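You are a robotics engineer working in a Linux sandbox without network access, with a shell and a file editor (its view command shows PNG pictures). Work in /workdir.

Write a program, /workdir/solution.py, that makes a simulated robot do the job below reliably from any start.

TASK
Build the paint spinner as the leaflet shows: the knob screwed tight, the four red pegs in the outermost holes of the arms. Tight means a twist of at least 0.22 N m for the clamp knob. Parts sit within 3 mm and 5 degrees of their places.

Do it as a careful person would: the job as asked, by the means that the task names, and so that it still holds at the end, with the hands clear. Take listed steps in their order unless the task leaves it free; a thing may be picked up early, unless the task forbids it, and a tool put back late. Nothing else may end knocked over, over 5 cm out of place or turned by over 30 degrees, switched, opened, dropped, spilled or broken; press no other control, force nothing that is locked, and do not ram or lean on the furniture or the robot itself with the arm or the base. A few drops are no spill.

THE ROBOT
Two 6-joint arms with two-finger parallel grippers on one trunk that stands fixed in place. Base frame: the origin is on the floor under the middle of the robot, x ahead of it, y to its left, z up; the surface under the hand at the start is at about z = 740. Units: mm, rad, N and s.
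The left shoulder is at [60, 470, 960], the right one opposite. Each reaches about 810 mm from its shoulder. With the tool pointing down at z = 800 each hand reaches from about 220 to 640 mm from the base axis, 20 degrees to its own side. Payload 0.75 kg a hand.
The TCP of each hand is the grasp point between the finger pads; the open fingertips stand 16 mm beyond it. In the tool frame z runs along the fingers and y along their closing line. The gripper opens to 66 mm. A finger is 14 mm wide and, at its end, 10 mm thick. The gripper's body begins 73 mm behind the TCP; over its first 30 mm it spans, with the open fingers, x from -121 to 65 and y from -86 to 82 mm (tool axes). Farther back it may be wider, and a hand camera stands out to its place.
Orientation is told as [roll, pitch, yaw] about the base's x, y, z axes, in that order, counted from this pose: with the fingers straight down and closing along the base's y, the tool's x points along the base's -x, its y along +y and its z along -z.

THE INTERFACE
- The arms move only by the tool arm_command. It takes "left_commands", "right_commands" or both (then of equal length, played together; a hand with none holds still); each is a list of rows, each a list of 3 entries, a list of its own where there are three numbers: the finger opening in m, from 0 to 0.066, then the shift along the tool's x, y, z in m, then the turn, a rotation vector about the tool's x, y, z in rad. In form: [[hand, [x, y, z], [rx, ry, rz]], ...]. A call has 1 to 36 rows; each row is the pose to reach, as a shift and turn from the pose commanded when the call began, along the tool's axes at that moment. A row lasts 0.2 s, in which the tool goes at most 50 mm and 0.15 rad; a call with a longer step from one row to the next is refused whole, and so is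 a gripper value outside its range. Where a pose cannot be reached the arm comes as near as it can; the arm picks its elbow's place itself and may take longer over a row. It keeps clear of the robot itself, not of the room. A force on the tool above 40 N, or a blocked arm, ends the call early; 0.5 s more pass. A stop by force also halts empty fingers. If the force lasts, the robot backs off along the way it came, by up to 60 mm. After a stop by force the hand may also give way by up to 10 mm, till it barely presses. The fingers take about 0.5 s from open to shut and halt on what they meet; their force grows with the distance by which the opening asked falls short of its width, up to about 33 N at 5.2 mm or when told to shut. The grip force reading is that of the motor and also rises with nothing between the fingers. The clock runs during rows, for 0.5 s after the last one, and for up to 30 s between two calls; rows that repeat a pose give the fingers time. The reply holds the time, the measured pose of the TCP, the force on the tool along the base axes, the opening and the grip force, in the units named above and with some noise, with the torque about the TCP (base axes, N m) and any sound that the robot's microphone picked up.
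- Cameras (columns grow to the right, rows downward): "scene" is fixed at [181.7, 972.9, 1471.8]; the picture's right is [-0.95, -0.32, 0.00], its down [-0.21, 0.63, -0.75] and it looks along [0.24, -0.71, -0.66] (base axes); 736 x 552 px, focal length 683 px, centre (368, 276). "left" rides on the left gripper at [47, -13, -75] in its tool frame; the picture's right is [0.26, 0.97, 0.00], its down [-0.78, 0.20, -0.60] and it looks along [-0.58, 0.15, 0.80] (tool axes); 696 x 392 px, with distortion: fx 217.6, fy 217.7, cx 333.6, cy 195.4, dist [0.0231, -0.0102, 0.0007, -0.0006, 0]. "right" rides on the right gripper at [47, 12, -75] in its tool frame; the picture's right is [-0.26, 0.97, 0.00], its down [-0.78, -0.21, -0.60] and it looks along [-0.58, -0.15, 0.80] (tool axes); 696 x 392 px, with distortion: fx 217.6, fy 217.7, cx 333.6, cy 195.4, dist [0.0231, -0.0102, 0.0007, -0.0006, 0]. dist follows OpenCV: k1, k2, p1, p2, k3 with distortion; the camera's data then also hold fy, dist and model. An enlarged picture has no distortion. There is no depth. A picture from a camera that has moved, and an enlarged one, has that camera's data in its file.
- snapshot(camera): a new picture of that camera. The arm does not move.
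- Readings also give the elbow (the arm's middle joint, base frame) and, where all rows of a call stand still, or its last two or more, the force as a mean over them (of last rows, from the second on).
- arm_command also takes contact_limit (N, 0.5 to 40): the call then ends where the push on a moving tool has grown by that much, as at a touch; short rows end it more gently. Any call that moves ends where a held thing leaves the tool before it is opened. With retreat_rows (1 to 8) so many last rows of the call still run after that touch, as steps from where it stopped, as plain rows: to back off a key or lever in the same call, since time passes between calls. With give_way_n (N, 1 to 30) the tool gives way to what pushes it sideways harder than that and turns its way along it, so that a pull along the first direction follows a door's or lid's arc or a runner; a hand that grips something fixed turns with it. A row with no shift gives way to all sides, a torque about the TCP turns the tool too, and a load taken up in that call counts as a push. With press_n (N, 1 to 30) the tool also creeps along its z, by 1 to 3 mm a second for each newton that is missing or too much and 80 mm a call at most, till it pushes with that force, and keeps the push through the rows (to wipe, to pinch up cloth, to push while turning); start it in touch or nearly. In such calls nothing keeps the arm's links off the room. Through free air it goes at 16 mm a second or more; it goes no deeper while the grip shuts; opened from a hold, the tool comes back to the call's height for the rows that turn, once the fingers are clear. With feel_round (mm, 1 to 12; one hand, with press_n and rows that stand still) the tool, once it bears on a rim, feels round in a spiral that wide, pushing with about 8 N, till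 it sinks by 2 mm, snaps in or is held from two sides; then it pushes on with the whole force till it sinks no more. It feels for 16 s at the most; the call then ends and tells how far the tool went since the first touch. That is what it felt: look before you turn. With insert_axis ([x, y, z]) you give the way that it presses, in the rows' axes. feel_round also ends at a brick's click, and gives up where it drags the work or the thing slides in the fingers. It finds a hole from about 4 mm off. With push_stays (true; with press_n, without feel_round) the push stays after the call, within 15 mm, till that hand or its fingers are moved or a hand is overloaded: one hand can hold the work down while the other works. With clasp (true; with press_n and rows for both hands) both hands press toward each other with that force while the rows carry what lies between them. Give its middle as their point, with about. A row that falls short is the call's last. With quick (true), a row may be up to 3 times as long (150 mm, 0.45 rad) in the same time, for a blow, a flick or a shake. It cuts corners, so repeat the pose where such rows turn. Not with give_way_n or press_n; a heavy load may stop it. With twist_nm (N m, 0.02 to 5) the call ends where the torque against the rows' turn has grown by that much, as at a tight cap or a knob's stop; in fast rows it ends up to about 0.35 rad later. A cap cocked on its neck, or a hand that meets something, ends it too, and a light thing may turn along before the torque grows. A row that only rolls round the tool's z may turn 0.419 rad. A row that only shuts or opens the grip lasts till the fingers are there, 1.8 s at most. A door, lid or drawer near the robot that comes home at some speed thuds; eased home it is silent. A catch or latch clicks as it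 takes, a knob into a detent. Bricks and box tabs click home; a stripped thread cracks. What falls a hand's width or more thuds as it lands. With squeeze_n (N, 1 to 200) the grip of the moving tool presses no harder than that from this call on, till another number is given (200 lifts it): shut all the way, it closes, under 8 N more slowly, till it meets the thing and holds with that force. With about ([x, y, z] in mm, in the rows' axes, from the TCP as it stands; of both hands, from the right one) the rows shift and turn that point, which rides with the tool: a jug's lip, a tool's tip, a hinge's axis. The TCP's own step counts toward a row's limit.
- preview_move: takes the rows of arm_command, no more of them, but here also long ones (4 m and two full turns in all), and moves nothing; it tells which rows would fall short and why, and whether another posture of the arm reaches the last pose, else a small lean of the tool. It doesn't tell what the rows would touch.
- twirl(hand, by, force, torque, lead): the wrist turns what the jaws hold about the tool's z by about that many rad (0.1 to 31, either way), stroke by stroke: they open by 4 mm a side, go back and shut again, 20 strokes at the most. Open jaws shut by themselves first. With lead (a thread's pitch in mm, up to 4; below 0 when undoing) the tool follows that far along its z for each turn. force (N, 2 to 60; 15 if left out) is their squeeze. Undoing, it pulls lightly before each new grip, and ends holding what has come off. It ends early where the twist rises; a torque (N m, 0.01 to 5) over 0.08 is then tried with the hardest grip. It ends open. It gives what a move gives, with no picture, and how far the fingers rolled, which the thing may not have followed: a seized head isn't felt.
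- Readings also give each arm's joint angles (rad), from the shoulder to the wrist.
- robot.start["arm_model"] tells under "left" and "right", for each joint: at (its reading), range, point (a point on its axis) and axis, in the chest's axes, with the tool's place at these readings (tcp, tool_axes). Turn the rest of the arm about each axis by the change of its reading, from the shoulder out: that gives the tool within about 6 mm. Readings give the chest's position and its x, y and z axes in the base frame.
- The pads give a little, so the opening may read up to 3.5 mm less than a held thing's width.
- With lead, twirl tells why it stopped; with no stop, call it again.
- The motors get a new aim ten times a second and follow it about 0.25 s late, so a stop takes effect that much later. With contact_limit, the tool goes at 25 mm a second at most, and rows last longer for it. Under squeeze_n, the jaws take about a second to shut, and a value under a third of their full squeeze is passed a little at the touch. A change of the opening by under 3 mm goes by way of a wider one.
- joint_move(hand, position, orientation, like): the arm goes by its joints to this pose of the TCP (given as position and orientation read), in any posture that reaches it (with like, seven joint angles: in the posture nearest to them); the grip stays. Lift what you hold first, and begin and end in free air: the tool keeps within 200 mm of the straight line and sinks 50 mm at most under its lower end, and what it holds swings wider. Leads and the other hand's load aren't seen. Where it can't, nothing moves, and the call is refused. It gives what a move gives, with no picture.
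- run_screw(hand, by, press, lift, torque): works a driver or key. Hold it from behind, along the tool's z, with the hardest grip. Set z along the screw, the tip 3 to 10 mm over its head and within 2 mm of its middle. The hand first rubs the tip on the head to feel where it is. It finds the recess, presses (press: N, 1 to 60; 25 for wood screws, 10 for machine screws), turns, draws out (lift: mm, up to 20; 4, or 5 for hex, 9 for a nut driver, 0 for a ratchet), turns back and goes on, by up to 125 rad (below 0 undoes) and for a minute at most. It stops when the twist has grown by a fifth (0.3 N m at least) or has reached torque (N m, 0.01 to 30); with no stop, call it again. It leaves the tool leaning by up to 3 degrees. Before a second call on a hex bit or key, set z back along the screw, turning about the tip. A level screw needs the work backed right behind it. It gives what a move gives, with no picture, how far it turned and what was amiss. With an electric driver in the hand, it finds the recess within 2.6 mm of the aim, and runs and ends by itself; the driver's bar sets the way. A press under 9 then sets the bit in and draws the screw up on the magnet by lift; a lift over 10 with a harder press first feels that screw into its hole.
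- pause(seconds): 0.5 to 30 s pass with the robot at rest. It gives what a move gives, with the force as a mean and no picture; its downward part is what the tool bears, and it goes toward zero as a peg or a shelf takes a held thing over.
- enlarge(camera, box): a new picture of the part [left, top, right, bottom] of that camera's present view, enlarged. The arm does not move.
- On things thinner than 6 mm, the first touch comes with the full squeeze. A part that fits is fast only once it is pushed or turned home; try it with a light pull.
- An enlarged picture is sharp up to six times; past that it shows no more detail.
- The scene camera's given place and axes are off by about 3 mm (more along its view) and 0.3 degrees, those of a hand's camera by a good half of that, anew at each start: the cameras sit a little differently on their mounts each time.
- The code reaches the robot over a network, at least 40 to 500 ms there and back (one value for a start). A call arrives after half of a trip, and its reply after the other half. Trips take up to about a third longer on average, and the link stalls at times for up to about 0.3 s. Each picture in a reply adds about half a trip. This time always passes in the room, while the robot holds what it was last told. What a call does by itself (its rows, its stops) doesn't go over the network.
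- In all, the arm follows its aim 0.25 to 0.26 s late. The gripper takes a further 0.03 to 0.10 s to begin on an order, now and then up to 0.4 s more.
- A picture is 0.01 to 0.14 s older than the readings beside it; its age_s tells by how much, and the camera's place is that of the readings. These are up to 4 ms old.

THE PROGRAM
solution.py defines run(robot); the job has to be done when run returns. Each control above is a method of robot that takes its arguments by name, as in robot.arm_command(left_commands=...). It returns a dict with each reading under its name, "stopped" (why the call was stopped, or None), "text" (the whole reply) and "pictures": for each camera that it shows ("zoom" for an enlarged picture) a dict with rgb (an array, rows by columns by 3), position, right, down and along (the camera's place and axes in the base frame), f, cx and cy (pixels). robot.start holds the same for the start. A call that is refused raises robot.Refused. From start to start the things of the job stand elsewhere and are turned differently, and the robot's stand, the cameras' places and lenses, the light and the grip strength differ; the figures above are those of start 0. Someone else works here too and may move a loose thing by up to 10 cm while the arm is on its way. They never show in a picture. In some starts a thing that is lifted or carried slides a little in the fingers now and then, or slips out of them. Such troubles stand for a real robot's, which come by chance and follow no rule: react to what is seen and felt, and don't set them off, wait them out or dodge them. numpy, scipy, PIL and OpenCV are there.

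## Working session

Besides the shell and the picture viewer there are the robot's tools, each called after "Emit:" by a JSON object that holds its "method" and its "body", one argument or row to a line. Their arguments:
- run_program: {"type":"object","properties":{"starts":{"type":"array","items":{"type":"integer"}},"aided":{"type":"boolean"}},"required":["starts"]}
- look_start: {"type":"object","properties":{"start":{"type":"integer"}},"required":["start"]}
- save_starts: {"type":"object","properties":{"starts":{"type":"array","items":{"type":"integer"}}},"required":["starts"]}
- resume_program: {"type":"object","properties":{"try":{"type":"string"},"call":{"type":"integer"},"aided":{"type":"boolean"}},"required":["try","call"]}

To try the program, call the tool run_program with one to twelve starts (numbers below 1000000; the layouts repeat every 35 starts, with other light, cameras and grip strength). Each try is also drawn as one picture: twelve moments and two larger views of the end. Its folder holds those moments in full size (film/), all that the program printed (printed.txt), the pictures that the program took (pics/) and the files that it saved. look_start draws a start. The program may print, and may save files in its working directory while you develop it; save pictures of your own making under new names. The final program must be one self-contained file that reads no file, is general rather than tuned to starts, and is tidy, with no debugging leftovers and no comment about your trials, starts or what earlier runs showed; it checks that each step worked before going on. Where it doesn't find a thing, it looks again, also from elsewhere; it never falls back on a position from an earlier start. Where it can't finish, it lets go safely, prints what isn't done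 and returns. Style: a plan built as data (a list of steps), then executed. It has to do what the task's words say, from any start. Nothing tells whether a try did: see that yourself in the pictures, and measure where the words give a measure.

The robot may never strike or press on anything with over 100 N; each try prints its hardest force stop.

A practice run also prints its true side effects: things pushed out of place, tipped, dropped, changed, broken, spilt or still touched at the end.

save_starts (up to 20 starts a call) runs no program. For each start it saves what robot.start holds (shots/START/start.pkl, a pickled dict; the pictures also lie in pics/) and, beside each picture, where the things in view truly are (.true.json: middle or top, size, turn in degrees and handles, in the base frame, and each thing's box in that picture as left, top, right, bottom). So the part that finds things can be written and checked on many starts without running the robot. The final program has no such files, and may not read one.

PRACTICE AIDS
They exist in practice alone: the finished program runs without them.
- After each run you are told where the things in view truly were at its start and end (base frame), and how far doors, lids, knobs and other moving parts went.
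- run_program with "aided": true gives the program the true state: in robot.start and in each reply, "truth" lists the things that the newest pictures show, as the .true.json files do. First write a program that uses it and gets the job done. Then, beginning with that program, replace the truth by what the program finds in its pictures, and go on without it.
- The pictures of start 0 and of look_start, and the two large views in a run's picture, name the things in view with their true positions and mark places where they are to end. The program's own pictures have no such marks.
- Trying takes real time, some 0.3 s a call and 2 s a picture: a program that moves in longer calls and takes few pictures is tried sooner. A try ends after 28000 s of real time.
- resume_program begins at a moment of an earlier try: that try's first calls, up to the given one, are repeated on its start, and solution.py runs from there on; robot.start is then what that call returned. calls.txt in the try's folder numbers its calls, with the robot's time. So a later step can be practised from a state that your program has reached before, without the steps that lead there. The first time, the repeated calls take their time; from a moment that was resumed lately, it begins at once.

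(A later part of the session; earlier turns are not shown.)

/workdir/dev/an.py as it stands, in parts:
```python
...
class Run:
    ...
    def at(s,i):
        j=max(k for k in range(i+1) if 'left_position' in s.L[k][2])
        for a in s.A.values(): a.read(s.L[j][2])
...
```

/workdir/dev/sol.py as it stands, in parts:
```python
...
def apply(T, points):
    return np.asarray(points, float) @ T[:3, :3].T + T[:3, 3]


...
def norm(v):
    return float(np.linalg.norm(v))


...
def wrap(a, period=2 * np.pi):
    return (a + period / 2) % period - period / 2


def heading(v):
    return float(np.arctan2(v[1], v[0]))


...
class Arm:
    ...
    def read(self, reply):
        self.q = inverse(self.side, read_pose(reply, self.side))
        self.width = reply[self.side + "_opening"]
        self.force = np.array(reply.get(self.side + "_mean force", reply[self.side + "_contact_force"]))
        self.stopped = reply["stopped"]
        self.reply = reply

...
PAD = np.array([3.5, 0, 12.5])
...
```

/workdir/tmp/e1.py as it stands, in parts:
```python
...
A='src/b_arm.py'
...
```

Emit:
{"method": "run_program", "body": {
  "starts": [39,45,51,55,57,58,70,75,79,81],
  "aided": true
}}

```text
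start 39: the program ran to its end; ended at 5322 s after 1960 calls; force stops 0; side effects: none; picture: runs/032_start39/film.png
truly, at the start (base frame, mm): spinner foot middle [413.0, 181.0, 777.0], turned -153.0 degrees; splash bowl middle [426.0, 462.0, 788.0], turned 74.0 degrees; ball bearing middle [305.0, 2.0, 751.0], turned -169.0 degrees; spinner hub middle [312.0, -156.0, 772.0], turned 149.0 degrees; blue spinner arm middle [368.0, -145.0, 752.0], turned -90.0 degrees; orange spinner arm middle [423.0, -145.0, 752.0], turned -90.0 degrees; carrier peg middle [485.0, 68.0, 766.0], turned 117.0 degrees; carrier peg middle [351.0, 57.0, 766.0], turned -164.0 degrees; carrier peg middle [478.0, -21.0, 766.0], turned -7.0 degrees; carrier peg middle [274.0, -279.0, 766.0], turned 58.0 degrees; clamp knob middle [335.0, -299.0, 755.0], turned -23.0 degrees; spinner board middle [398.0, 145.0, 743.0], turned -90.0 degrees; peg holder middle [503.0, -145.0, 753.0], turned -90.0 degrees; spinner leaflet middle [695.0, 145.0, 873.0], turned -90.0 degrees
truly, at the end (base frame, mm): spinner foot middle [388.0, 206.0, 777.0], turned -153.0 degrees; splash bowl middle [388.0, 206.0, 810.0], turned 54.0 degrees; ball bearing middle [388.0, 206.0, 787.0], turned -151.0 degrees; spinner hub middle [365.0, 197.0, 818.0], turned 150.0 degrees; blue spinner arm middle [360.0, 195.0, 826.0], turned -106.0 degrees; orange spinner arm middle [360.0, 195.0, 826.0], turned 150.0 degrees; carrier peg middle [309.0, 145.0, 780.0], turned -109.0 degrees; carrier peg middle [422.0, 150.0, 877.0], turned 102.0 degrees; carrier peg middle [287.0, 175.0, 780.0], turned -160.0 degrees; carrier peg middle [373.0, 270.0, 877.0], turned 38.0 degrees; clamp knob middle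 [351.0, 191.0, 838.0], turned 176.0 degrees; teal t-shirt middle [250.0, -695.0, 762.0]
put the pegs in the outermost holes: the fingers closed to 0 mm on the peg
put the pegs in the outermost holes: the peg is nowhere to be seen
put the pegs in the outermost holes: the peg is nowhere to be seen
put the pegs in the outermost holes: the peg is nowhere to be seen
put the pegs in the outermost holes: the peg is nowhere to be seen
put the pegs in the outermost holes: the peg is nowhere to be seen
put the pegs in the outermost holes: the peg is nowhere to be seen
put the pegs in the outermost holes: the peg is nowhere to be seen
not done: put the pegs in the outermost holes; extra; take the hands away

start 45: the program ran to its end; ended at 1245 s after 826 calls; force stops 0; side effects: none; picture: runs/032_start45/film.png
truly, at the start (base frame, mm): spinner foot middle [342.0, 261.0, 777.0], turned -89.0 degrees; splash bowl middle [423.0, 518.0, 788.0], turned 31.0 degrees; ball bearing middle [396.0, 128.0, 751.0], turned 135.0 degrees; spinner hub middle [317.0, 73.0, 772.0], turned 153.0 degrees; blue spinner arm middle [418.0, -95.0, 752.0], turned -90.0 degrees; orange spinner arm middle [468.0, -81.0, 752.0], turned 83.0 degrees; carrier peg middle [513.0, -91.0, 766.0], turned -83.0 degrees; carrier peg middle [392.0, -311.0, 760.0], turned -4.0 degrees; carrier peg middle [562.0, 61.0, 766.0], turned -40.0 degrees; carrier peg middle [361.0, 5.0, 766.0], turned -140.0 degrees; clamp knob middle [338.0, -224.0, 755.0], turned -4.0 degrees; peg holder middle [553.0, -95.0, 753.0], turned -90.0 degrees; spinner board middle [448.0, 195.0, 743.0], turned -90.0 degrees
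truly, at the end (base frame, mm): splash bowl middle [343.0, 262.0, 810.0], turned -7.0 degrees; spinner hub middle [343.0, 262.0, 812.0], turned 99.0 degrees; blue spinner arm middle [343.0, 262.0, 822.0], turned 100.0 degrees; orange spinner arm middle [343.0, 261.0, 822.0], turned -170.0 degrees; carrier peg middle [359.0, 171.0, 837.0], turned -31.0 degrees; carrier peg middle [326.0, 352.0, 837.0], turned 78.0 degrees; carrier peg middle [433.0, 277.0, 837.0], turned 84.0 degrees; carrier peg middle [252.0, 246.0, 837.0], turned -176.0 degrees; clamp knob middle [343.0, 262.0, 837.0], turned -37.0 degrees; teal t-shirt middle [300.0, -645.0, 762.0]
natural done at 1234.7 [([359.0, 171.0, 837.0], 0), ([326.0, 352.0, 837.0], 0), ([433.0, 277.0, 837.0], 0), ([252.0, 246.0, 837.0], 0)]

start 51: the program ran to its end; ended at 1553 s after 874 calls; force stops 0; side effects: none; picture: runs/032_start51/film.png
truly, at the start (base frame, mm): spinner foot middle [514.0, 153.0, 777.0], turned 177.0 degrees; splash bowl middle [403.0, 522.0, 788.0], turned -40.0 degrees; ball bearing middle [312.0, 156.0, 751.0], turned -21.0 degrees; spinner hub middle [327.0, -10.0, 772.0], turned -172.0 degrees; blue spinner arm middle [418.0, -95.0, 752.0], turned -90.0 degrees; orange spinner arm middle [504.0, -324.0, 746.0], turned -8.0 degrees; carrier peg middle [457.0, 300.0, 766.0], turned 81.0 degrees; carrier peg middle [297.0, -250.0, 766.0], turned -70.0 degrees; carrier peg middle [404.0, 59.0, 766.0], turned 35.0 degrees; carrier peg middle [298.0, -308.0, 760.0], turned -34.0 degrees; clamp knob middle [610.0, -152.0, 755.0], turned -15.0 degrees; spinner board middle [448.0, 195.0, 743.0], turned -90.0 degrees; peg holder middle [553.0, -95.0, 753.0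], turned -90.0 degrees; spinner leaflet middle [744.0, 181.0, 873.0], turned -90.0 degrees
truly, at the end (base frame, mm): splash bowl middle [482.0, 200.0, 810.0], turned -82.0 degrees; spinner hub middle [482.0, 200.0, 812.0], turned 153.0 degrees; blue spinner arm middle [482.0, 201.0, 822.0], turned -116.0 degrees; orange spinner arm middle [482.0, 200.0, 822.0], turned -26.0 degrees; carrier peg middle [565.0, 160.0, 837.0], turned 139.0 degrees; carrier peg middle [442.0, 118.0, 837.0], turned -41.0 degrees; carrier peg middle [400.0, 241.0, 837.0], turned 172.0 degrees; carrier peg middle [522.0, 283.0, 837.0], turned -93.0 degrees; clamp knob middle [482.0, 200.0, 837.0], turned -25.0 degrees; teal t-shirt middle [300.0, -645.0, 762.0]
natural done at 1542.8 [([565.0, 160.0, 837.0], 0), ([442.0, 118.0, 837.0], 0), ([400.0, 241.0, 837.0], 0), ([522.0, 283.0, 837.0], 0)]

start 55: the program ran to its end; ended at 1605 s after 956 calls; force stops 0; side effects: none; picture: runs/032_start55/film.png
truly, at the start (base frame, mm): spinner foot middle [367.0, 94.0, 777.0], turned 25.0 degrees; splash bowl middle [389.0, 449.0, 788.0], turned -178.0 degrees; ball bearing middle [313.0, -121.0, 751.0], turned -91.0 degrees; spinner hub middle [516.0, 49.0, 772.0], turned 92.0 degrees; blue spinner arm middle [408.0, -199.0, 752.0], turned -91.0 degrees; orange spinner arm middle [463.0, -200.0, 752.0], turned -91.0 degrees; carrier peg middle [378.0, -64.0, 766.0], turned 174.0 degrees; carrier peg middle [333.0, -262.0, 766.0], turned -107.0 degrees; carrier peg middle [555.0, 98.0, 766.0], turned -70.0 degrees; carrier peg middle [323.0, -202.0, 766.0], turned 52.0 degrees; clamp knob middle [503.0, -339.0, 755.0], turned -92.0 degrees; peg holder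 middle [543.0, -201.0, 753.0], turned -91.0 degrees; spinner board middle [443.0, 91.0, 743.0], turned -91.0 degrees
truly, at the end (base frame, mm): splash bowl middle [334.0, 187.0, 810.0], turned 143.0 degrees; spinner hub middle [334.0, 187.0, 812.0], turned 67.0 degrees; blue spinner arm middle [334.0, 187.0, 822.0], turned -112.0 degrees; orange spinner arm middle [334.0, 187.0, 822.0], turned -22.0 degrees; carrier peg middle [419.0, 153.0, 837.0], turned -76.0 degrees; carrier peg middle [369.0, 273.0, 837.0], turned -60.0 degrees; carrier peg middle [249.0, 222.0, 837.0], turned -154.0 degrees; carrier peg middle [300.0, 102.0, 837.0], turned 85.0 degrees; clamp knob middle [334.0, 187.0, 837.0], turned -113.0 degrees; teal t-shirt middle [300.0, -745.0, 762.0]
natural done at 1595.1 [([419.0, 153.0, 837.0], 0), ([369.0, 273.0, 837.0], 0), ([249.0, 222.0, 837.0], 0), ([300.0, 102.0, 837.0], 0)]

start 57: the program ran to its end; ended at 1301 s after 889 calls; force stops 0; side effects: none; picture: runs/032_start57/film.png
truly, at the start (base frame, mm): spinner foot middle [418.0, 199.0, 777.0], turned 79.0 degrees; splash bowl middle [448.0, 453.0, 788.0], turned -88.0 degrees; ball bearing middle [292.0, 62.0, 751.0], turned 134.0 degrees; spinner hub middle [291.0, -19.0, 772.0], turned -11.0 degrees; blue spinner arm middle [470.0, -222.0, 750.0], turned 164.0 degrees; orange spinner arm middle [444.0, -16.0, 752.0], turned 87.0 degrees; carrier peg middle [358.0, 89.0, 766.0], turned -129.0 degrees; carrier peg middle [565.0, 208.0, 766.0], turned 136.0 degrees; carrier peg middle [321.0, -201.0, 766.0], turned -136.0 degrees; carrier peg middle [592.0, 96.0, 766.0], turned -140.0 degrees; clamp knob middle [271.0, -99.0, 755.0], turned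 126.0 degrees; spinner board middle [448.0, 247.0, 743.0], turned -90.0 degrees; peg holder middle [551.0, -44.0, 753.0], turned -90.0 degrees; spinner leaflet middle [747.0, 202.0, 873.0], turned -89.0 degrees
truly, at the end (base frame, mm): splash bowl middle [341.0, 251.0, 810.0], turned -116.0 degrees; spinner hub middle [341.0, 251.0, 812.0], turned -28.0 degrees; blue spinner arm middle [341.0, 251.0, 822.0], turned -117.0 degrees; orange spinner arm middle [341.0, 251.0, 822.0], turned 152.0 degrees; carrier peg middle [260.0, 294.0, 837.0], turned -25.0 degrees; carrier peg middle [422.0, 207.0, 837.0], turned 44.0 degrees; carrier peg middle [383.0, 333.0, 837.0], turned -77.0 degrees; carrier peg middle [299.0, 169.0, 837.0], turned -151.0 degrees; clamp knob middle [341.0, 251.0, 837.0], turned 127.0 degrees; teal t-shirt middle [300.0, -595.0, 762.0]; spinner board middle [448.0, 247.0, 743.0], turned -90.0 degrees
put the hub on the bearing: the left hand was stopped: stopped in row 11 (left hand): the held thing left the tool; the commanded pose is now the measured one
natural done at 1292.3 [([260.0, 294.0, 837.0], 0), ([422.0, 207.0, 837.0], 0), ([383.0, 333.0, 837.0], 0), ([299.0, 169.0, 837.0], 0)]

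start 58: the program ran to its end; ended at 6308 s after 2117 calls; force stops 0; side effects: none; picture: runs/032_start58/film.png
truly, at the start (base frame, mm): spinner foot middle [380.0, 156.0, 777.0], turned 111.0 degrees; splash bowl middle [467.0, 524.0, 788.0], turned 20.0 degrees; ball bearing middle [315.0, -222.0, 751.0], turned 32.0 degrees; spinner hub middle [571.0, 110.0, 772.0], turned -8.0 degrees; blue spinner arm middle [418.0, -95.0, 752.0], turned -90.0 degrees; orange spinner arm middle [473.0, -95.0, 752.0], turned -90.0 degrees; carrier peg middle [627.0, -186.0, 766.0], turned 171.0 degrees; carrier peg middle [616.0, 49.0, 766.0], turned 95.0 degrees; carrier peg middle [501.0, 194.0, 766.0], turned -5.0 degrees; carrier peg middle [322.0, -82.0, 766.0], turned -132.0 degrees; clamp knob middle [316.0, -141.0, 755.0], turned 126.0 degrees; spinner board middle [448.0, 195.0, 743.0], turned -90.0 degrees; peg holder middle [553.0, -95.0, 753.0], turned -90.0 degrees
truly, at the end (base frame, mm): splash bowl middle [338.0, 202.0, 810.0], turned -25.0 degrees; spinner hub middle [337.0, 202.0, 812.0], turned 37.0 degrees; blue spinner arm middle [337.0, 202.0, 822.0], turned 38.0 degrees; orange spinner arm middle [337.0, 202.0, 822.0], turned 128.0 degrees; carrier peg middle [336.0, 101.0, 780.0], turned -60.0 degrees; carrier peg middle [281.0, 274.0, 837.0], turned -175.0 degrees; carrier peg middle [393.0, 129.0, 837.0], turned -82.0 degrees; carrier peg middle [294.0, 184.0, 780.0], turned -71.0 degrees; clamp knob middle [337.0, 202.0, 837.0], turned -166.0 degrees; teal t-shirt middle [300.0, -645.0, 762.0]
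put the pegs in the outermost holes: the fingers do not get round the peg
put the pegs in the outermost holes: the peg is out of reach
put the pegs in the outermost holes: the peg is nowhere to be seen
put the pegs in the outermost holes: the peg is nowhere to be seen
put the pegs in the outermost holes: the peg is nowhere to be seen
put the pegs in the outermost holes: the peg is nowhere to be seen
put the pegs in the outermost holes: the peg is nowhere to be seen
put the pegs in the outermost holes: the peg is nowhere to be seen
not done: put the pegs in the outermost holes; extra; take the hands away

start 70: the program ran to its end; ended at 3322 s after 1311 calls; force stops 0; side effects: none; picture: runs/032_start70/film.png
truly, at the start (base frame, mm): spinner foot middle [351.0, 153.0, 777.0], turned 6.0 degrees; splash bowl middle [455.0, 456.0, 788.0], turned 16.0 degrees; ball bearing middle [421.0, -148.0, 751.0], turned -161.0 degrees; spinner hub middle [310.0, -215.0, 772.0], turned 97.0 degrees; blue spinner arm middle [468.0, 30.0, 752.0], turned 175.0 degrees; orange spinner arm middle [495.0, -312.0, 752.0], turned -3.0 degrees; carrier peg middle [485.0, 169.0, 766.0], turned 154.0 degrees; carrier peg middle [590.0, -44.0, 766.0], turned -94.0 degrees; carrier peg middle [314.0, -14.0, 766.0], turned 11.0 degrees; carrier peg middle [610.0, 87.0, 766.0], turned -25.0 degrees; clamp knob middle [605.0, -177.0, 755.0], turned 69.0 degrees; peg holder middle [541.0, -159.0, 753.0], turned -91.0 degrees; spinner board middle [441.0, 133.0, 743.0], turned -91.0 degrees
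truly, at the end (base frame, mm): splash bowl middle [335.0, 212.0, 810.0], turned -37.0 degrees; spinner hub middle [335.0, 212.0, 812.0], turned 73.0 degrees; blue spinner arm middle [335.0, 212.0, 822.0], turned 74.0 degrees; orange spinner arm middle [334.0, 212.0, 822.0], turned -16.0 degrees; carrier peg middle [423.0, 187.0, 837.0], turned 41.0 degrees; carrier peg middle [359.0, 301.0, 837.0], turned -70.0 degrees; carrier peg middle [339.0, 180.0, 780.0], turned 86.0 degrees; carrier peg middle [408.0, 150.0, 780.0], turned -42.0 degrees; clamp knob middle [335.0, 212.0, 837.0], turned 37.0 degrees; teal t-shirt middle [300.0, -695.0, 762.0]
put the pegs in the outermost holes: the peg is nowhere to be seen
put the pegs in the outermost holes: the peg is nowhere to be seen
put the pegs in the outermost holes: the peg is out of reach
put the pegs in the outermost holes: the peg is out of reach
put the pegs in the outermost holes: the peg is out of reach
put the pegs in the outermost holes: the peg is out of reach
put the pegs in the outermost holes: the peg is out of reach
put the pegs in the outermost holes: the peg is out of reach
not done: put the pegs in the outermost holes; extra; take the hands away

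start 75: the program ran to its end; ended at 1585 s after 1045 calls; force stops 0; side effects: none; picture: runs/032_start75/film.png
truly, at the start (base frame, mm): spinner foot middle [458.0, 62.0, 777.0], turned -147.0 degrees; splash bowl middle [418.0, 450.0, 788.0], turned -7.0 degrees; ball bearing middle [362.0, 225.0, 751.0], turned 151.0 degrees; spinner hub middle [319.0, -106.0, 772.0], turned -165.0 degrees; blue spinner arm middle [286.0, -370.0, 751.0], turned 95.0 degrees; orange spinner arm middle [473.0, -195.0, 752.0], turned -90.0 degrees; carrier peg middle [414.0, -245.0, 766.0], turned 9.0 degrees; carrier peg middle [562.0, -64.0, 766.0], turned 158.0 degrees; carrier peg middle [327.0, 11.0, 766.0], turned 26.0 degrees; carrier peg middle [337.0, -292.0, 766.0], turned 60.0 degrees; clamp knob middle [501.0, -339.0, 755.0], turned -78.0 degrees; spinner board middle [448.0, 95.0, 743.0], turned -90.0 degrees; peg holder middle [553.0, -195.0, 753.0], turned -90.0 degrees; spinner leaflet middle [749.0, 72.0, 873.0], turned -89.0 degrees
truly, at the end (base frame, mm): splash bowl middle [457.0, 185.0, 810.0], turned -35.0 degrees; spinner hub middle [457.0, 185.0, 812.0], turned 160.0 degrees; blue spinner arm middle [457.0, 185.0, 822.0], turned -109.0 degrees; orange spinner arm middle [457.0, 185.0, 822.0], turned 160.0 degrees; carrier peg middle [427.0, 99.0, 837.0], turned 56.0 degrees; carrier peg middle [370.0, 217.0, 837.0], turned -15.0 degrees; carrier peg middle [544.0, 154.0, 837.0], turned 14.0 degrees; carrier peg middle [487.0, 273.0, 837.0], turned 111.0 degrees; clamp knob middle [457.0, 185.0, 837.0], turned -36.0 degrees; teal t-shirt middle [300.0, -745.0, 762.0]
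lay the orange arm across it: the orange arm is not where it was
natural done at 1577.2 [([427.0, 99.0, 837.0], 0), ([370.0, 217.0, 837.0], 0), ([544.0, 154.0, 837.0], 0), ([487.0, 273.0, 837.0], 0)]

start 79: the program ran to its end; ended at 1546 s after 935 calls; force stops 0; side effects: none; picture: runs/032_start79/film.png
truly, at the start (base frame, mm): spinner foot middle [480.0, 286.0, 777.0], turned -11.0 degrees; splash bowl middle [408.0, 548.0, 788.0], turned -80.0 degrees; ball bearing middle [287.0, 225.0, 751.0], turned -129.0 degrees; spinner hub middle [283.0, 134.0, 772.0], turned -148.0 degrees; blue spinner arm middle [373.0, -144.0, 752.0], turned 85.0 degrees; orange spinner arm middle [481.0, -60.0, 752.0], turned 88.0 degrees; carrier peg middle [319.0, -23.0, 766.0], turned 136.0 degrees; carrier peg middle [333.0, 243.0, 766.0], turned -154.0 degrees; carrier peg middle [599.0, -80.0, 766.0], turned 127.0 degrees; carrier peg middle [324.0, -132.0, 766.0], turned -24.0 degrees; clamp knob middle [612.0, -190.0, 749.0], turned -177.0 degrees; peg holder middle [553.0, 5.0, 753.0], turned -90.0 degrees; spinner board middle [448.0, 295.0, 743.0], turned -90.0 degrees
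truly, at the end (base frame, mm): splash bowl middle [387.0, 228.0, 810.0], turned -135.0 degrees; spinner hub middle [387.0, 228.0, 812.0], turned 173.0 degrees; blue spinner arm middle [387.0, 227.0, 822.0], turned -96.0 degrees; orange spinner arm middle [387.0, 227.0, 822.0], turned -7.0 degrees; carrier peg middle [478.0, 217.0, 837.0], turned 94.0 degrees; carrier peg middle [295.0, 239.0, 837.0], turned -122.0 degrees; carrier peg middle [396.0, 319.0, 837.0], turned 164.0 degrees; carrier peg middle [377.0, 136.0, 837.0], turned 40.0 degrees; clamp knob middle [387.0, 228.0, 837.0], turned 173.0 degrees; teal t-shirt middle [300.0, -545.0, 762.0]; spinner board middle [448.0, 295.0, 743.0], turned -90.0 degrees
natural done at 1536.2 [([478.0, 217.0, 837.0], 0), ([295.0, 239.0, 837.0], 0), ([396.0, 319.0, 837.0], 0), ([377.0, 136.0, 837.0], 0)]

start 81: the program ran to its end; ended at 2100 s after 1133 calls; force stops 0; side effects: none; picture: runs/032_start81/film.png
truly, at the start (base frame, mm): spinner foot middle [528.0, -17.0, 777.0], turned 49.0 degrees; splash bowl middle [425.0, 266.0, 788.0], turned 3.0 degrees; ball bearing middle [518.0, -201.0, 751.0], turned 39.0 degrees; spinner hub middle [380.0, -13.0, 772.0], turned 117.0 degrees; blue spinner arm middle [323.0, -224.0, 752.0], turned 93.0 degrees; orange spinner arm middle [483.0, -408.0, 752.0], turned 14.0 degrees; carrier peg middle [687.0, -208.0, 760.0], turned -90.0 degrees; carrier peg middle [652.0, -173.0, 766.0], turned -131.0 degrees; carrier peg middle [379.0, -189.0, 766.0], turned 64.0 degrees; carrier peg middle [509.0, -343.0, 766.0], turned 160.0 degrees; clamp knob middle [548.0, -255.0, 755.0], turned 10.0 degrees; spinner board middle [495.0, 46.0,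 743.0], turned -89.0 degrees; peg holder middle [604.0, -243.0, 753.0], turned -89.0 degrees
truly, at the end (base frame, mm): splash bowl middle [443.0, 199.0, 810.0], turned 21.0 degrees; spinner hub middle [444.0, 199.0, 812.0], turned 145.0 degrees; blue spinner arm middle [444.0, 199.0, 822.0], turned -34.0 degrees; orange spinner arm middle [444.0, 199.0, 822.0], turned -124.0 degrees; carrier peg middle [394.0, 122.0, 837.0], turned -21.0 degrees; carrier peg middle [369.0, 251.0, 837.0], turned 22.0 degrees; carrier peg middle [520.0, 147.0, 837.0], turned 180.0 degrees; carrier peg middle [495.0, 275.0, 837.0], turned -56.0 degrees; clamp knob middle [444.0, 199.0, 837.0], turned 5.0 degrees; teal t-shirt middle [350.0, -795.0, 762.0]
stand the foot within reach: the left hand was stopped: stopped in row 10 (left hand): the held thing left the tool; the commanded pose is now the measured one
lay the blue arm on the hub: the right hand was stopped: stopped in row 12 (right hand): the held thing left the tool; the commanded pose is now the measured one
natural done at 2088.3 [([394.0, 122.0, 837.0], 0), ([369.0, 251.0, 837.0], 0), ([520.0, 147.0, 837.0], 0), ([495.0, 275.0, 837.0], 0)]
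```

```bash
cd /workdir; cat dev/ep.py dev/rattle.py; cd dev; timeout 250 python rattle.py '032_*' 2>&1 | cut -c1-200 | tail -70
```

```text
from an import *
np.set_printoptions(precision=1,suppress=True,linewidth=200)
for spec in sys.argv[1:]:
    name,a,b=spec.split(':');r=Run(name);print(name);base=None
    for i in range(int(a),int(b)+1):
        n,k,x=r.L[i]
        if n=='arm_command':
            r.at(i);s='left' if 'left_commands' in k else 'right';A=r.A[s];p=apply(A.T,PAD)
            if base is None: base=p*(1,1,0)
            T=x.get('truth',[]);bl=[t for t in T if 'blue' in t['name']]
            print(i,len(k[s+'_commands']),p-base,'F',A.force,'w',A.width,'j3 %.2f'%A.q[2],[l for l in x['text'].splitlines() if 'heard' in l],bl and (bl[0]['yaw'],bl[0]['tilt']),[(int(t['centre'][2]),t['tilt']) for t in T if t['name']=='carrier peg' and t['centre'][2]>770])
from an import *
for d in sorted(glob.glob('/workdir/runs/'+sys.argv[1])):
    name=os.path.basename(d);r=Run(name);tr=open(r.dir+'/trace.txt').read().splitlines()
    a=min([int(l.split()[0]) for l in tr if 'fit_part peg' in l] or [10**6]);last={};print('==',name)
    E=[int(l.split()[0]) for l in tr if ' ease_in ' in l];C=[int(l.split()[0]) for l in tr if 'check_seated' in l or 'line_up' in l or 'free_hand' in l]
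    for e in E:
        end=min([c for c in C if c>e] or [len(r.L)-1]);out=[];last={};geo=''
        for i in range(e,end+1):
            n,k,R=r.L[i];t=R.get('truth') or [];bl=[x for x in t if 'blue' in x['name']]
            if not bl or n!='arm_command': continue
            c=np.array(bl[0]['centre']);now={}
            for x in t:
                v=np.array(x['centre'])-c
                if x['name']=='carrier peg' and norm(v[:2])<130 and v[2]>0: now[int(((np.degrees(heading(v))-bl[0]['yaw']+45)%360)//90)]=(x['yaw'],norm(v[:2]),x['centre'][2],x['tilt'],v)
            if not now: continue
            if not last:
                h=max(now,key=lambda q:now[q][2]);others=len(now)-1;r.at(i);A=r.A['left' if 'left_commands' in k else 'right']
                s=apply(A.T,PAD)+(0,0,-22)-apply(A.T,A.mount[:3,3]);geo='j3 %.2f sight %4.0f steep %2.0f lean %2.0f'%(A.q[2],np.degrees(wrap(heading(s)-heading(now[h][4]))),np.degrees(angle(s,-UP)),np.degrees(angle(A.T[:3,2],-UP)))
            spin=max([abs(wrap(now[q][0]-last[q][0],360)) if q in now else 999 for q in last if q!=h] or [0])
            if h in now and now[h][2]<849: out.append('%.0f/%.0f%s%s'%(now[h][2]-837,now[h][1],'t%d'%bl[0]['tilt'] if bl[0]['tilt'] else '','*%d'%spin if spin>4 else ''))
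            elif spin>4: out.append('*%d'%spin)
            last=now
        V=[l.split()[3:] for l in tr if 'VARIANT' in l and int(l.split()[0])<=e];print(e,'/'.join(V[-1]) if V else 'nat',others,geo,'|',' '.join(out)[:120])
== 032_start39
617 nat 0 j3 1.22 sight  -85 steep 14 lean  9 | 11/91 7/91 5/91 3/90 2/91 0/92 0/92
663 nat 1 j3 2.04 sight   83 steep 35 lean 17 | 10/93 10/91 10/92 9/91 10/93 11/93 11/93 10/93 10/93 7/92 5/93 2/93 2/92 0/92 0/92
763 nat 2 j3 1.59 sight  103 steep 21 lean  1 | 11/93 8/92 6/92 3/92 2/92 1/92 0/92 0/92
848 nat 3 j3 1.65 sight  -91 steep 21 lean  0 | 8/91t1 4/92*999 2/92 1/92 0/92 0/92
== 032_start45
545 nat 0 j3 2.25 sight   91 steep 22 lean  0 | 11/92 8/92 7/92 5/92 2/92 2/92 0/92 0/92
594 nat 1 j3 1.65 sight   86 steep 36 lean 17 | 11/92 11/92 9/93 8/93 7/92 4/92 2/92 2/92 0/92 0/92
687 nat 2 j3 1.86 sight   87 steep 29 lean  9 | 11/92 8/92t1 8/92t1
707 nat 2 j3 1.85 sight   86 steep 28 lean  8 | 11/91 7/91 5/91 3/91 1/91 0/91 0/91 0/91
796 nat 3 j3 2.28 sight  -90 steep 22 lean  0 | 11/93 8/92 6/91 3/91 1/91 1/92 0/92 0/92
== 032_start51
593 nat 0 j3 0.71 sight   73 steep 30 lean  8 | 8/91t1 9/92 4/92 0/92 2/92 0/92 0/92
645 nat 1 j3 1.76 sight  -99 steep 16 lean  9 | 11/93 11/93 9/92 7/91 5/91 3/91 3/92 0/91 0/91
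744 nat 2 j3 1.41 sight   87 steep 30 lean  8 | 10/92 9/92 7/92 5/92 2/92 1/92 0/93 0/93 0/93
839 nat 3 j3 1.18 sight -100 steep 15 lean 10 | 7/91 6/92 4/92 2/93 0/93 0/92 0/91 0/91
== 032_start55
647 nat 0 j3 2.23 sight   88 steep 29 lean  9 | 11/92 10/93 9/93 8/92t1 7/92t1
670 nat 0 j3 2.23 sight   88 steep 29 lean  9 | 11/91 9/91 7/91 5/92 2/92 2/91 0/92 0/92
734 nat 1 j3 1.44 sight   87 steep 28 lean  8 | 11/92 10/94 8/91 7/92 3/91 0/92 0/91 0/91 0/91
825 nat 2 j3 1.81 sight   88 steep 28 lean  8 | 11/92 9/92 8/92 7/92 4/92 1/92 1/92 0/92 0/92
920 nat 3 j3 1.97 sight  -91 steep 21 lean  1 | 11/92 10/92 7/92 5/93 3/93 1/93 0/93 0/93 0/93
== 032_start57
647 nat 0 j3 1.61 sight  -75 steep 23 lean  0 | 9/92 6/91 3/91 1/92 1/92 0/92 0/92
698 nat 1 j3 2.32 sight  -99 steep 16 lean  9 | 10/92 9/90t1 9/92 8/92 7/92 5/92 2/92 3/92 0/92 0/92 0/93 0/93
762 nat 2 j3 2.14 sight   84 steep 37 lean 18 | 9/91 9/91 9/92 8/91 6/92 3/92 1/92 1/92 0/92 0/92
854 nat 3 j3 2.16 sight  -80 steep 30 lean  9 | 11/93 8/93 6/92 3/92 1/92 0/92 0/92 0/92
== 032_start58
643 nat 0 j3 1.58 sight   87 steep 29 lean  9 | 11/92 11/91 11/92 11/93 8/93t1 7/92 4/92 2/92 1/91 0/91 0/91
691 nat 1 j3 2.11 sight   88 steep 30 lean  9 | 10/93 10/93 10/93 7/92 5/92 3/92 2/92 0/92 0/92
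795 nat 2 j3 1.63 sight  -89 steep 22 lean  1 | 11/90 10/92 8/92 5/92 1/92 0/92 0/92 0/92
891 nat 2 j3 2.19 sight  -87 steep 23 lean  1 | 9/94t1 8/93t1 9/92t1
910 nat 2 j3 2.18 sight  -87 steep 23 lean  0 | 10/93 8/91t1 8/91t1 *999
929 nat 1 j3 2.18 sight  -88 steep 23 lean  1 | 11/93 11/92 10/93 10/93 9/92 8/92 6/93 3/93 1/92 1/92 0/92 0/92
1135 nat 2 j3 1.50 sight   90 steep 23 lean  1 | 11/93 8/91 6/92 3/91 1/91 1/91 0/92 0/92
1282 nat 2 j3 1.55 sight  -88 steep 22 lean  0 | 11/91 8/92t1 5/92 1/91 0/91 0/91 0/91
== 032_start70
638 nat 0 j3 2.23 sight   94 steep 22 lean  0 | 11/93 9/92 8/92 6/93 3/92 2/92 0/92 0/92
691 nat 1 j3 1.56 sight  -95 steep 16 lean  8 | 11/92 10/92 10/92 10/92 7/93 4/92 2/92 1/92 0/91 0/91
778 nat 2 j3 1.84 sight   90 steep 29 lean  9 | 10/92 8/91t1 6/92*35 3/92 1/92 0/92 0/92 0/92
865 nat 2 j3 2.01 sight  -85 steep 21 lean  1 | 10/92 11/92 11/92 9/93 6/92 3/92 1/92 0/93 -1/91t1 1/92*50 2/91*74
== 032_start75
699 nat 0 j3 0.76 sight  -88 steep 23 lean  1 | 8/90t2 9/91 9/92 9/90t1 9/92
717 nat 0 j3 0.77 sight  -92 steep 23 lean  2 | 8/88t2 4/92 2/92 4/92 0/92 0/92
806 nat 1 j3 1.87 sight  -89 steep 21 lean  1 | 11/92 11/93 11/93 11/92 10/92 8/92t1 8/92t1 *28
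827 nat 1 j3 1.87 sight  -89 steep 22 lean  1 | 10/92 8/92 7/92 4/92 2/92 0/92 0/93 0/92 0/92
921 nat 2 j3 1.40 sight   88 steep 29 lean  9 | 11/93 8/92 6/92 3/92 1/92 1/92 0/92 0/92
1012 nat 3 j3 1.51 sight  -89 steep 21 lean  1 | 10/93 9/92 7/91 6/91 3/92 0/92 0/91 0/93 0/93
== 032_start79
665 nat 0 j3 1.34 sight  -78 steep 22 lean  1 | 10/93 10/93 9/93 8/93 6/93 2/92 1/92 0/92 0/92 0/92
724 nat 1 j3 2.10 sight  104 steep 23 lean  0 | 11/94 10/94 9/93 8/93 5/93 2/93 2/93 0/93 0/93
815 nat 2 j3 1.52 sight  102 steep 24 lean  1 | 11/91 7/91 5/91 2/91 2/91 0/91 0/91
898 nat 3 j3 1.95 sight  -92 steep 23 lean  0 | 10/93 10/92 9/92 8/92 5/93 2/93 2/92 0/92 0/92
== 032_start81
758 nat 0 j3 0.93 sight   87 steep 29 lean  8 | 11/93 10/93 10/93 11/93 10/93 10/92 9/92 8/93 5/92 2/92 4/93 0/92 0/92
855 nat 1 j3 1.93 sight  -90 steep 23 lean  1 | 10/92 7/93t2 6/93t2
876 nat 1 j3 1.92 sight  -91 steep 23 lean  1 | 10/93 9/93 9/93 9/91 11/93 10/91 9/92 9/91 7/92 5/92 2/92 2/92 0/92 0/92
981 nat 2 j3 1.58 sight   87 steep 29 lean  8 | 11/91 9/91 10/93 7/92 5/93 2/93 1/92 0/92 0/92
1079 nat 3 j3 1.30 sight  -95 steep 15 lean  9 | 11/92 7/92t1 7/92
1096 nat 3 j3 1.29 sight  -96 steep 15 lean  9 | 11/93 8/92 7/92 6/92 4/92 1/92 0/92 0/92 0/92 0/92
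```

```bash
cd /workdir/dev; cat > spin.py <<'E'
from an import *
for d in sorted(glob.glob('/workdir/runs/'+sys.argv[1])):
    name=os.path.basename(d);r=Run(name);tr=open(r.dir+'/trace.txt').read().splitlines()
    a=min([int(l.split()[0]) for l in tr if 'fit_part peg' in l] or [10**6]);last={};print('==',name);shown=0
    for i in range(a,min(len(r.L),a+800)):
        n,k,R=r.L[i];t=R.get('truth') or [];bl=[x for x in t if 'blue' in x['name']]
        if not bl: continue
        c=np.array(bl[0]['centre']);now={}
        for x in t:
            v=np.array(x['centre'])-c
            if x['name']=='carrier peg' and 80<norm(v[:2])<104 and 10<v[2]<19: now[int(((np.degrees(heading(v))-bl[0]['yaw']+45)%360)//90)]=(wrap(x['yaw']-bl[0]['yaw'],360),x['centre'][2],x['tilt'])
        ev=[(q,'gone' if q not in now else '%d z%d t%d'%(wrap(now[q][0]-last[q][0],360),now[q][1],now[q][2])) for q in last if q not in now or abs(wrap(now[q][0]-last[q][0],360))>4 or now[q][2]>2]
        if ev and shown<14:
            shown+=1;ctx=[l for l in tr if int(l.split()[0])<i and l.split()[2] not in('fit','sits','seen_on')][-1]
            print(i,n,ev,'rotor',bl[0]['yaw'],bl[0]['tilt'],[l for l in R.get('text','').splitlines() if 'heard' in l],'|',' '.join(ctx.split())[:70])
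        last=now
E
timeout 280 python spin.py '032_*' | cut -c1-220
```

```text
== 032_start39
857 enlarge [(0, '8 z838 t1'), (3, '-3 z837 t3')] rotor -124.0 0 [] | 856 1423 step [-0. 0.6 -3.6] went [-0.6 0.9 -3.5] w 15.5
858 arm_command [(0, 'gone'), (1, '-10 z837 t0'), (3, 'gone')] rotor -124.0 0 ['heard: thud'] | 856 1423 step [-0. 0.6 -3.6] went [-0.6 0.9 -3.5] w 15.5
910 arm_command [(1, 'gone'), (2, 'gone')] rotor -121.0 12 [] | 905 1598 take peg[301. 203. 779.] l0/1.70(20.3)@[301. 203.]
== 032_start45
== 032_start51
== 032_start55
== 032_start57
== 032_start58
869 snapshot [(0, 'gone')] rotor -71.0 0 [] | 863 1682 take peg[420. 18. 746.] l0/0.00(0.3)@[420. 18.]
921 arm_command [(1, '12 z837 t0'), (3, 'gone')] rotor -71.0 0 ['heard: thud'] | 918 1787 step [ 0.1 -0.3 -2.7] went [ 0.1 -0.7 -2.1] w 15.5
996 arm_command [(2, '-21 z838 t1'), (1, '-3 z838 t3'), (0, 'gone')] rotor -83.0 0 [] | 986 1980 push_rotor -0.13
997 arm_command [(2, '-20 z837 t0'), (1, '25 z837 t0')] rotor -91.0 0 ['heard: thud'] | 986 1980 push_rotor -0.13
1012 arm_command [(2, '-31 z837 t0')] rotor -70.0 0 [] | 1002 2030 push_rotor 0.26
1013 arm_command [(1, '25 z837 t0')] rotor -68.0 0 [] | 1002 2030 push_rotor 0.26
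1027 arm_command [(2, '47 z837 t0')] rotor -12.0 0 [] | 1018 2073 push_rotor 0.90
1043 arm_command [(1, '45 z837 t0')] rotor 15.0 0 [] | 1033 2116 push_rotor 0.39
1178 arm_command [(2, 'gone'), (3, '-51 z837 t0')] rotor 3.0 0 [] | 1169 2396 push_rotor -0.13
1339 arm_command [(0, 'gone')] rotor 53.0 0 [] | 1329 2741 push_rotor 0.79
1340 arm_command [(1, '63 z837 t0'), (3, '-25 z837 t0')] rotor 57.0 0 ['heard: thud'] | 1329 2741 push_rotor 0.79
1355 arm_command [(1, '-20 z837 t0')] rotor 38.0 0 ['heard: thud'] | 1345 2800 push_rotor -0.26
== 032_start70
785 enlarge [(1, '11 z838 t0')] rotor 71.0 0 [] | 784 1408 step [ 0.8 -0.7 -1.7] went [ 1. -0.5 -1.4] w 15.4
786 arm_command [(1, '24 z837 t0')] rotor 72.0 0 [] | 784 1408 step [ 0.8 -0.7 -1.7] went [ 1. -0.5 -1.4] w 15.4
846 snapshot [(1, 'gone')] rotor 72.0 0 [] | 840 1503 take peg[454. 47. 744.] l0/0.00(0.3)@[454. 47.]
882 arm_command [(3, '0 z838 t6'), (0, '-2 z838 t4'), (2, '48 z838 t6')] rotor 74.0 0 [] | 879 1570 step [ 0. 0. -1.3] went [-0.2 -0.1 -1. ] w 15.5
883 arm_command [(3, '46 z836 t3'), (0, '37 z839 t7'), (2, '72 z840 t14')] rotor 76.0 0 [] | 879 1570 step [ 0. 0. -1.3] went [-0.2 -0.1 -1. ] w 15.5
884 enlarge [(3, '6 z837 t2'), (0, '-28 z837 t0'), (2, 'gone')] rotor 76.0 0 [] | 883 1576 check_seated peg[364. 301. 818.] peg(-92, 0, 1)
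885 arm_command [(3, '-75 z838 t3'), (0, 'gone')] rotor 73.0 0 [] | 884 1576 lookout
886 joint_move [(3, '24 z837 t0')] rotor 74.0 0 [] | 884 1576 lookout
== 032_start75
726 arm_command [(1, 'gone')] rotor -111.0 0 [] | 724 1132 step [ 0. 0. -2.7] went [-0.1 -0. -2.2] w 15.8
819 arm_command [(1, '28 z837 t0')] rotor -109.0 0 [] | 816 1272 step [-0. -0.5 -2.7] went [ 0. -1.9 -1.9] w 15.6
== 032_start79
== 032_start81
776 arm_command [(0, 'gone')] rotor -35.0 0 [] | 774 1480 step [ 0. 0. -2.8] went [-0.2 0. -3.3] w 15.6
```

```bash
cd /workdir/dev; cat > ep2.py <<'E'
from an import *
for spec in sys.argv[1:]:
    name,a,b=spec.split(':');r=Run(name);print(name);base=None;c=None
    for i in range(int(a),int(b)+1):
        n,k,x=r.L[i];T=x.get('truth',[]);bl=[t for t in T if 'blue' in t['name']]
        if bl: c=np.array(bl[0]['centre'])
        s='';
        if n=='arm_command':
            r.at(i);sd='left' if 'left_commands' in k else 'right';A=r.A[sd];p=apply(A.T,PAD)
            if base is None: base=p*(1,1,0)
            s='%s%d %s w%.1f %s'%(sd[0],len(k[sd+'_commands']),p-base,A.width,k.get('squeeze_n',''))
        pg=['%d:z%d r%d y%d t%d'%(np.degrees(heading(np.array(t['centre'])-c)),t['centre'][2],norm((np.array(t['centre'])-c)[:2]),t['yaw'],t['tilt']) for t in T if t['name']=='carrier peg' and c is not None and norm((np.array(t['centre'])-c)[:2])<135]
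        print(i,n[:3],x.get('time_s',''),s,[l for l in x.get('text','').splitlines() if 'heard' in l] or '',bl and (bl[0]['yaw'],bl[0]['tilt']),' | '.join(pg))
E
python ep2.py 032_start58:804:822 032_start58:866:871 032_start70:780:800 032_start70:843:847| cut -c1-210
```

```text
032_start58
804 enl    (-72.0, 0) 17:z847 r92 y-71 t1 | -162:z837 r92 y86 t0 | -72:z837 r92 y-56 t0
805 arm 1576.6 l3 [  0.    0.  848.1] w15.4   (-72.0, 0) 17:z845 r92 y-71 t1 | -162:z837 r92 y86 t0 | -72:z837 r92 y-56 t0
806 enl    (-72.0, 0) 17:z844 r92 y-71 t1 | -162:z837 r92 y86 t0 | -72:z837 r92 y-56 t0
807 arm 1579.4 l3 [ -0.4   0.8 845.5] w15.4   (-71.0, 0) 17:z842 r92 y-71 t1 | -162:z837 r92 y87 t0 | -71:z837 r91 y-55 t0
808 enl    (-71.0, 0) 17:z842 r91 y-71 t1 | -162:z837 r92 y87 t0 | -71:z837 r91 y-55 t0
809 arm 1582.0 l3 [ -0.3   1.4 841.6] w15.4   (-71.0, 0) 18:z838 r91 y-71 t1 | -161:z837 r91 y87 t0 | -71:z837 r91 y-55 t0
810 enl    (-71.0, 0) 18:z838 r91 y-71 t1 | -161:z837 r91 y87 t0 | -71:z837 r91 y-55 t0
811 arm 1584.7 l2 [ -0.6   1.8 840.7] w15.4   (-71.0, 0) 18:z837 r91 y-71 t1 | -161:z837 r91 y87 t0 | -71:z837 r91 y-55 t0
812 arm 1586.4 l2 [ -0.9   1.4 840.8] w26.3   (-71.0, 0) 18:z837 r91 y-71 t0 | -161:z837 r91 y87 t0 | -71:z837 r91 y-55 t0
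813 arm 1589.3 l9 [ -1.6   2.4 884.6] w26.3   (-71.0, 0) 18:z837 r91 y-71 t0 | -161:z837 r91 y87 t0 | -71:z837 r91 y-55 t0
814 enl    (-71.0, 0) 18:z837 r91 y-71 t0 | -161:z837 r91 y87 t0 | -71:z837 r91 y-55 t0
815 arm 1594.0 l11 [-76.5 -49.3 994.6] w26.3   (-71.0, 0) 18:z837 r91 y-71 t0 | -161:z837 r91 y87 t0 | -71:z837 r91 y-55 t0
816 joi 1595.4   (-71.0, 0) 18:z837 r91 y-71 t0 | -161:z837 r91 y87 t0 | -71:z837 r91 y-55 t0
817 arm 1597.0 l2 [-76.6 -49.3 994.3] w65.8   (-71.0, 0) 18:z837 r91 y-71 t0 | -161:z837 r91 y87 t0 | -71:z837 r91 y-55 t0
818 sna    (-71.0, 0) 18:z837 r91 y-71 t0 | -161:z837 r91 y87 t0 | -71:z837 r91 y-55 t0
819 enl    (-71.0, 0) 18:z837 r91 y-71 t0 | -161:z837 r91 y87 t0 | -71:z837 r91 y-55 t0
820 enl    (-71.0, 0) 18:z837 r91 y-71 t0 | -161:z837 r91 y87 t0 | -71:z837 r91 y-55 t0
821 enl    (-71.0, 0) 18:z837 r91 y-71 t0 | -161:z837 r91 y87 t0 | -71:z837 r91 y-55 t0
822 enl    (-71.0, 0) 18:z837 r91 y-71 t0 | -161:z837 r91 y87 t0 | -71:z837 r91 y-55 t0
032_start58
866 arm 1695.2 l22 [  0.    0.  831.9] w65.8   (-71.0, 0) 18:z837 r91 y-71 t0 | -161:z837 r91 y87 t0 | -71:z837 r91 y-55 t0
867 joi 1696.4   (-71.0, 0) 18:z837 r91 y-71 t0 | -161:z837 r91 y87 t0 | -71:z837 r91 y-55 t0
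868 arm 1698.1 l2 [ -0.3   0.2 831.5] w26.1 200  (-71.0, 0) 18:z837 r91 y-71 t0 | -161:z837 r91 y87 t0 | -71:z837 r91 y-55 t0
869 sna    (-71.0, 0) 18:z837 r91 y-71 t0 | -161:z837 r91 y87 t0
870 arm 1700.8 l3 [ -1.8   1.2 807.3] w26.1   (-71.0, 0) 18:z837 r91 y-71 t0 | -161:z837 r91 y87 t0
871 arm 1702.2 l2 [ -1.7   0.6 808. ] w26.1   (-71.0, 0) 18:z837 r91 y-71 t0 | -161:z837 r91 y87 t0
032_start70
780 arm 1403.4 l2 [  0.    0.  850.9] w15.4 1  (71.0, 0) -19:z837 r91 y40 t0 | 161:z837 r92 y-41 t0 | -109:z849 r92 y-79 t0
781 enl    (71.0, 0) -19:z837 r91 y40 t0 | 161:z837 r92 y-41 t0 | -109:z849 r92 y-79 t0
782 arm 1405.9 l3 [  0.6   0.1 848. ] w15.4   (71.0, 0) -19:z837 r91 y40 t0 | 160:z837 r92 y-41 t0 | -109:z847 r92 y-79 t0
783 enl    (71.0, 0) -19:z837 r91 y40 t0 | 160:z837 r92 y-41 t0 | -109:z847 r92 y-79 t0
784 arm 1408.1 l3 [  1.6  -0.4 846.6] w15.4   (72.0, 1) -18:z837 r91 y41 t1 | 160:z837 r92 y-40 t1 | -107:z845 r91 y-79 t0
785 enl    (71.0, 0) -18:z837 r90 y37 t2 | 161:z838 r92 y-30 t0 | -108:z844 r92 y-79 t1
786 arm 1410.5 l3 [  2.2  -0.6 844.2] w15.4   (72.0, 0) -18:z837 r92 y38 t0 | 161:z837 r91 y-5 t0 | -107:z843 r92 y-79 t1
787 enl    (72.0, 0) -18:z837 r92 y38 t0 | 161:z837 r91 y-5 t0 | -107:z843 r92 y-79 t1
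788 arm 1412.8 l3 [  2.   -0.2 841.3] w15.4   (72.0, 0) -18:z837 r92 y38 t0 | 162:z837 r91 y-5 t0 | -107:z840 r92 y-79 t1
789 enl    (72.0, 0) -18:z837 r92 y38 t0 | 162:z837 r91 y-5 t0 | -107:z840 r92 y-79 t1
790 arm 1415.1 l3 [  2.1  -0.3 839. ] w15.4   (72.0, 0) -18:z837 r92 y38 t0 | 161:z837 r91 y-5 t0 | -107:z838 r92 y-79 t1
791 enl    (72.0, 0) -18:z837 r92 y38 t0 | 161:z837 r91 y-5 t0 | -107:z838 r92 y-79 t1
792 arm 1417.1 l2 [  2.4  -0.4 838.7] w15.4   (72.0, 0) -18:z837 r92 y38 t0 | 161:z837 r91 y-5 t0 | -107:z837 r92 y-79 t1
793 arm 1418.6 l2 [  2.7   0.1 838.7] w25.6   (72.0, 0) -18:z837 r92 y38 t0 | 161:z837 r91 y-5 t0 | -107:z837 r92 y-79 t0
794 arm 1421.2 l9 [  2.2   0.5 881.7] w25.6   (72.0, 0) -18:z837 r92 y38 t0 | 161:z837 r91 y-5 t0 | -107:z837 r92 y-79 t0
795 enl    (72.0, 0) -18:z837 r92 y38 t0 | 161:z837 r91 y-5 t0 | -107:z837 r92 y-79 t0
796 arm 1425.2 l10 [ 51.9  75.2 998.1] w25.6   (72.0, 0) -18:z837 r92 y38 t0 | 161:z837 r91 y-5 t0 | -107:z837 r92 y-79 t0
797 joi 1426.3   (72.0, 0) -18:z837 r92 y38 t0 | 161:z837 r91 y-5 t0 | -107:z837 r92 y-79 t0
798 arm 1428.0 l2 [ 51.8  75.5 997.6] w65.5   (72.0, 0) -18:z837 r92 y38 t0 | 161:z837 r91 y-5 t0 | -107:z837 r92 y-79 t0
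799 sna    (72.0, 0) -18:z837 r92 y38 t0 | 161:z837 r91 y-5 t0 | -107:z837 r92 y-79 t0
800 enl    (72.0, 0) -18:z837 r92 y38 t0 | 161:z837 r91 y-5 t0 | -107:z837 r92 y-79 t0
032_start70
843 arm 1516.2 l22 [  0.    0.  829.2] w65.5   (72.0, 0) -18:z837 r92 y38 t0 | 161:z837 r91 y-5 t0 | -107:z837 r92 y-79 t0
844 joi 1517.2   (72.0, 0) -18:z837 r92 y38 t0 | 161:z837 r91 y-5 t0 | -107:z837 r92 y-79 t0
845 arm 1518.7 l2 [ -0.5   0.5 828.7] w25.4 200  (72.0, 0) -18:z837 r92 y38 t0 | 161:z837 r91 y-5 t0 | -107:z837 r92 y-79 t0
846 sna    (72.0, 0) -18:z837 r92 y38 t0 | -107:z837 r92 y-79 t0
847 arm 1520.9 l3 [  0.3  -0.2 800.5] w25.4   (72.0, 0) -18:z837 r92 y38 t0 | -107:z837 r92 y-79 t0
```

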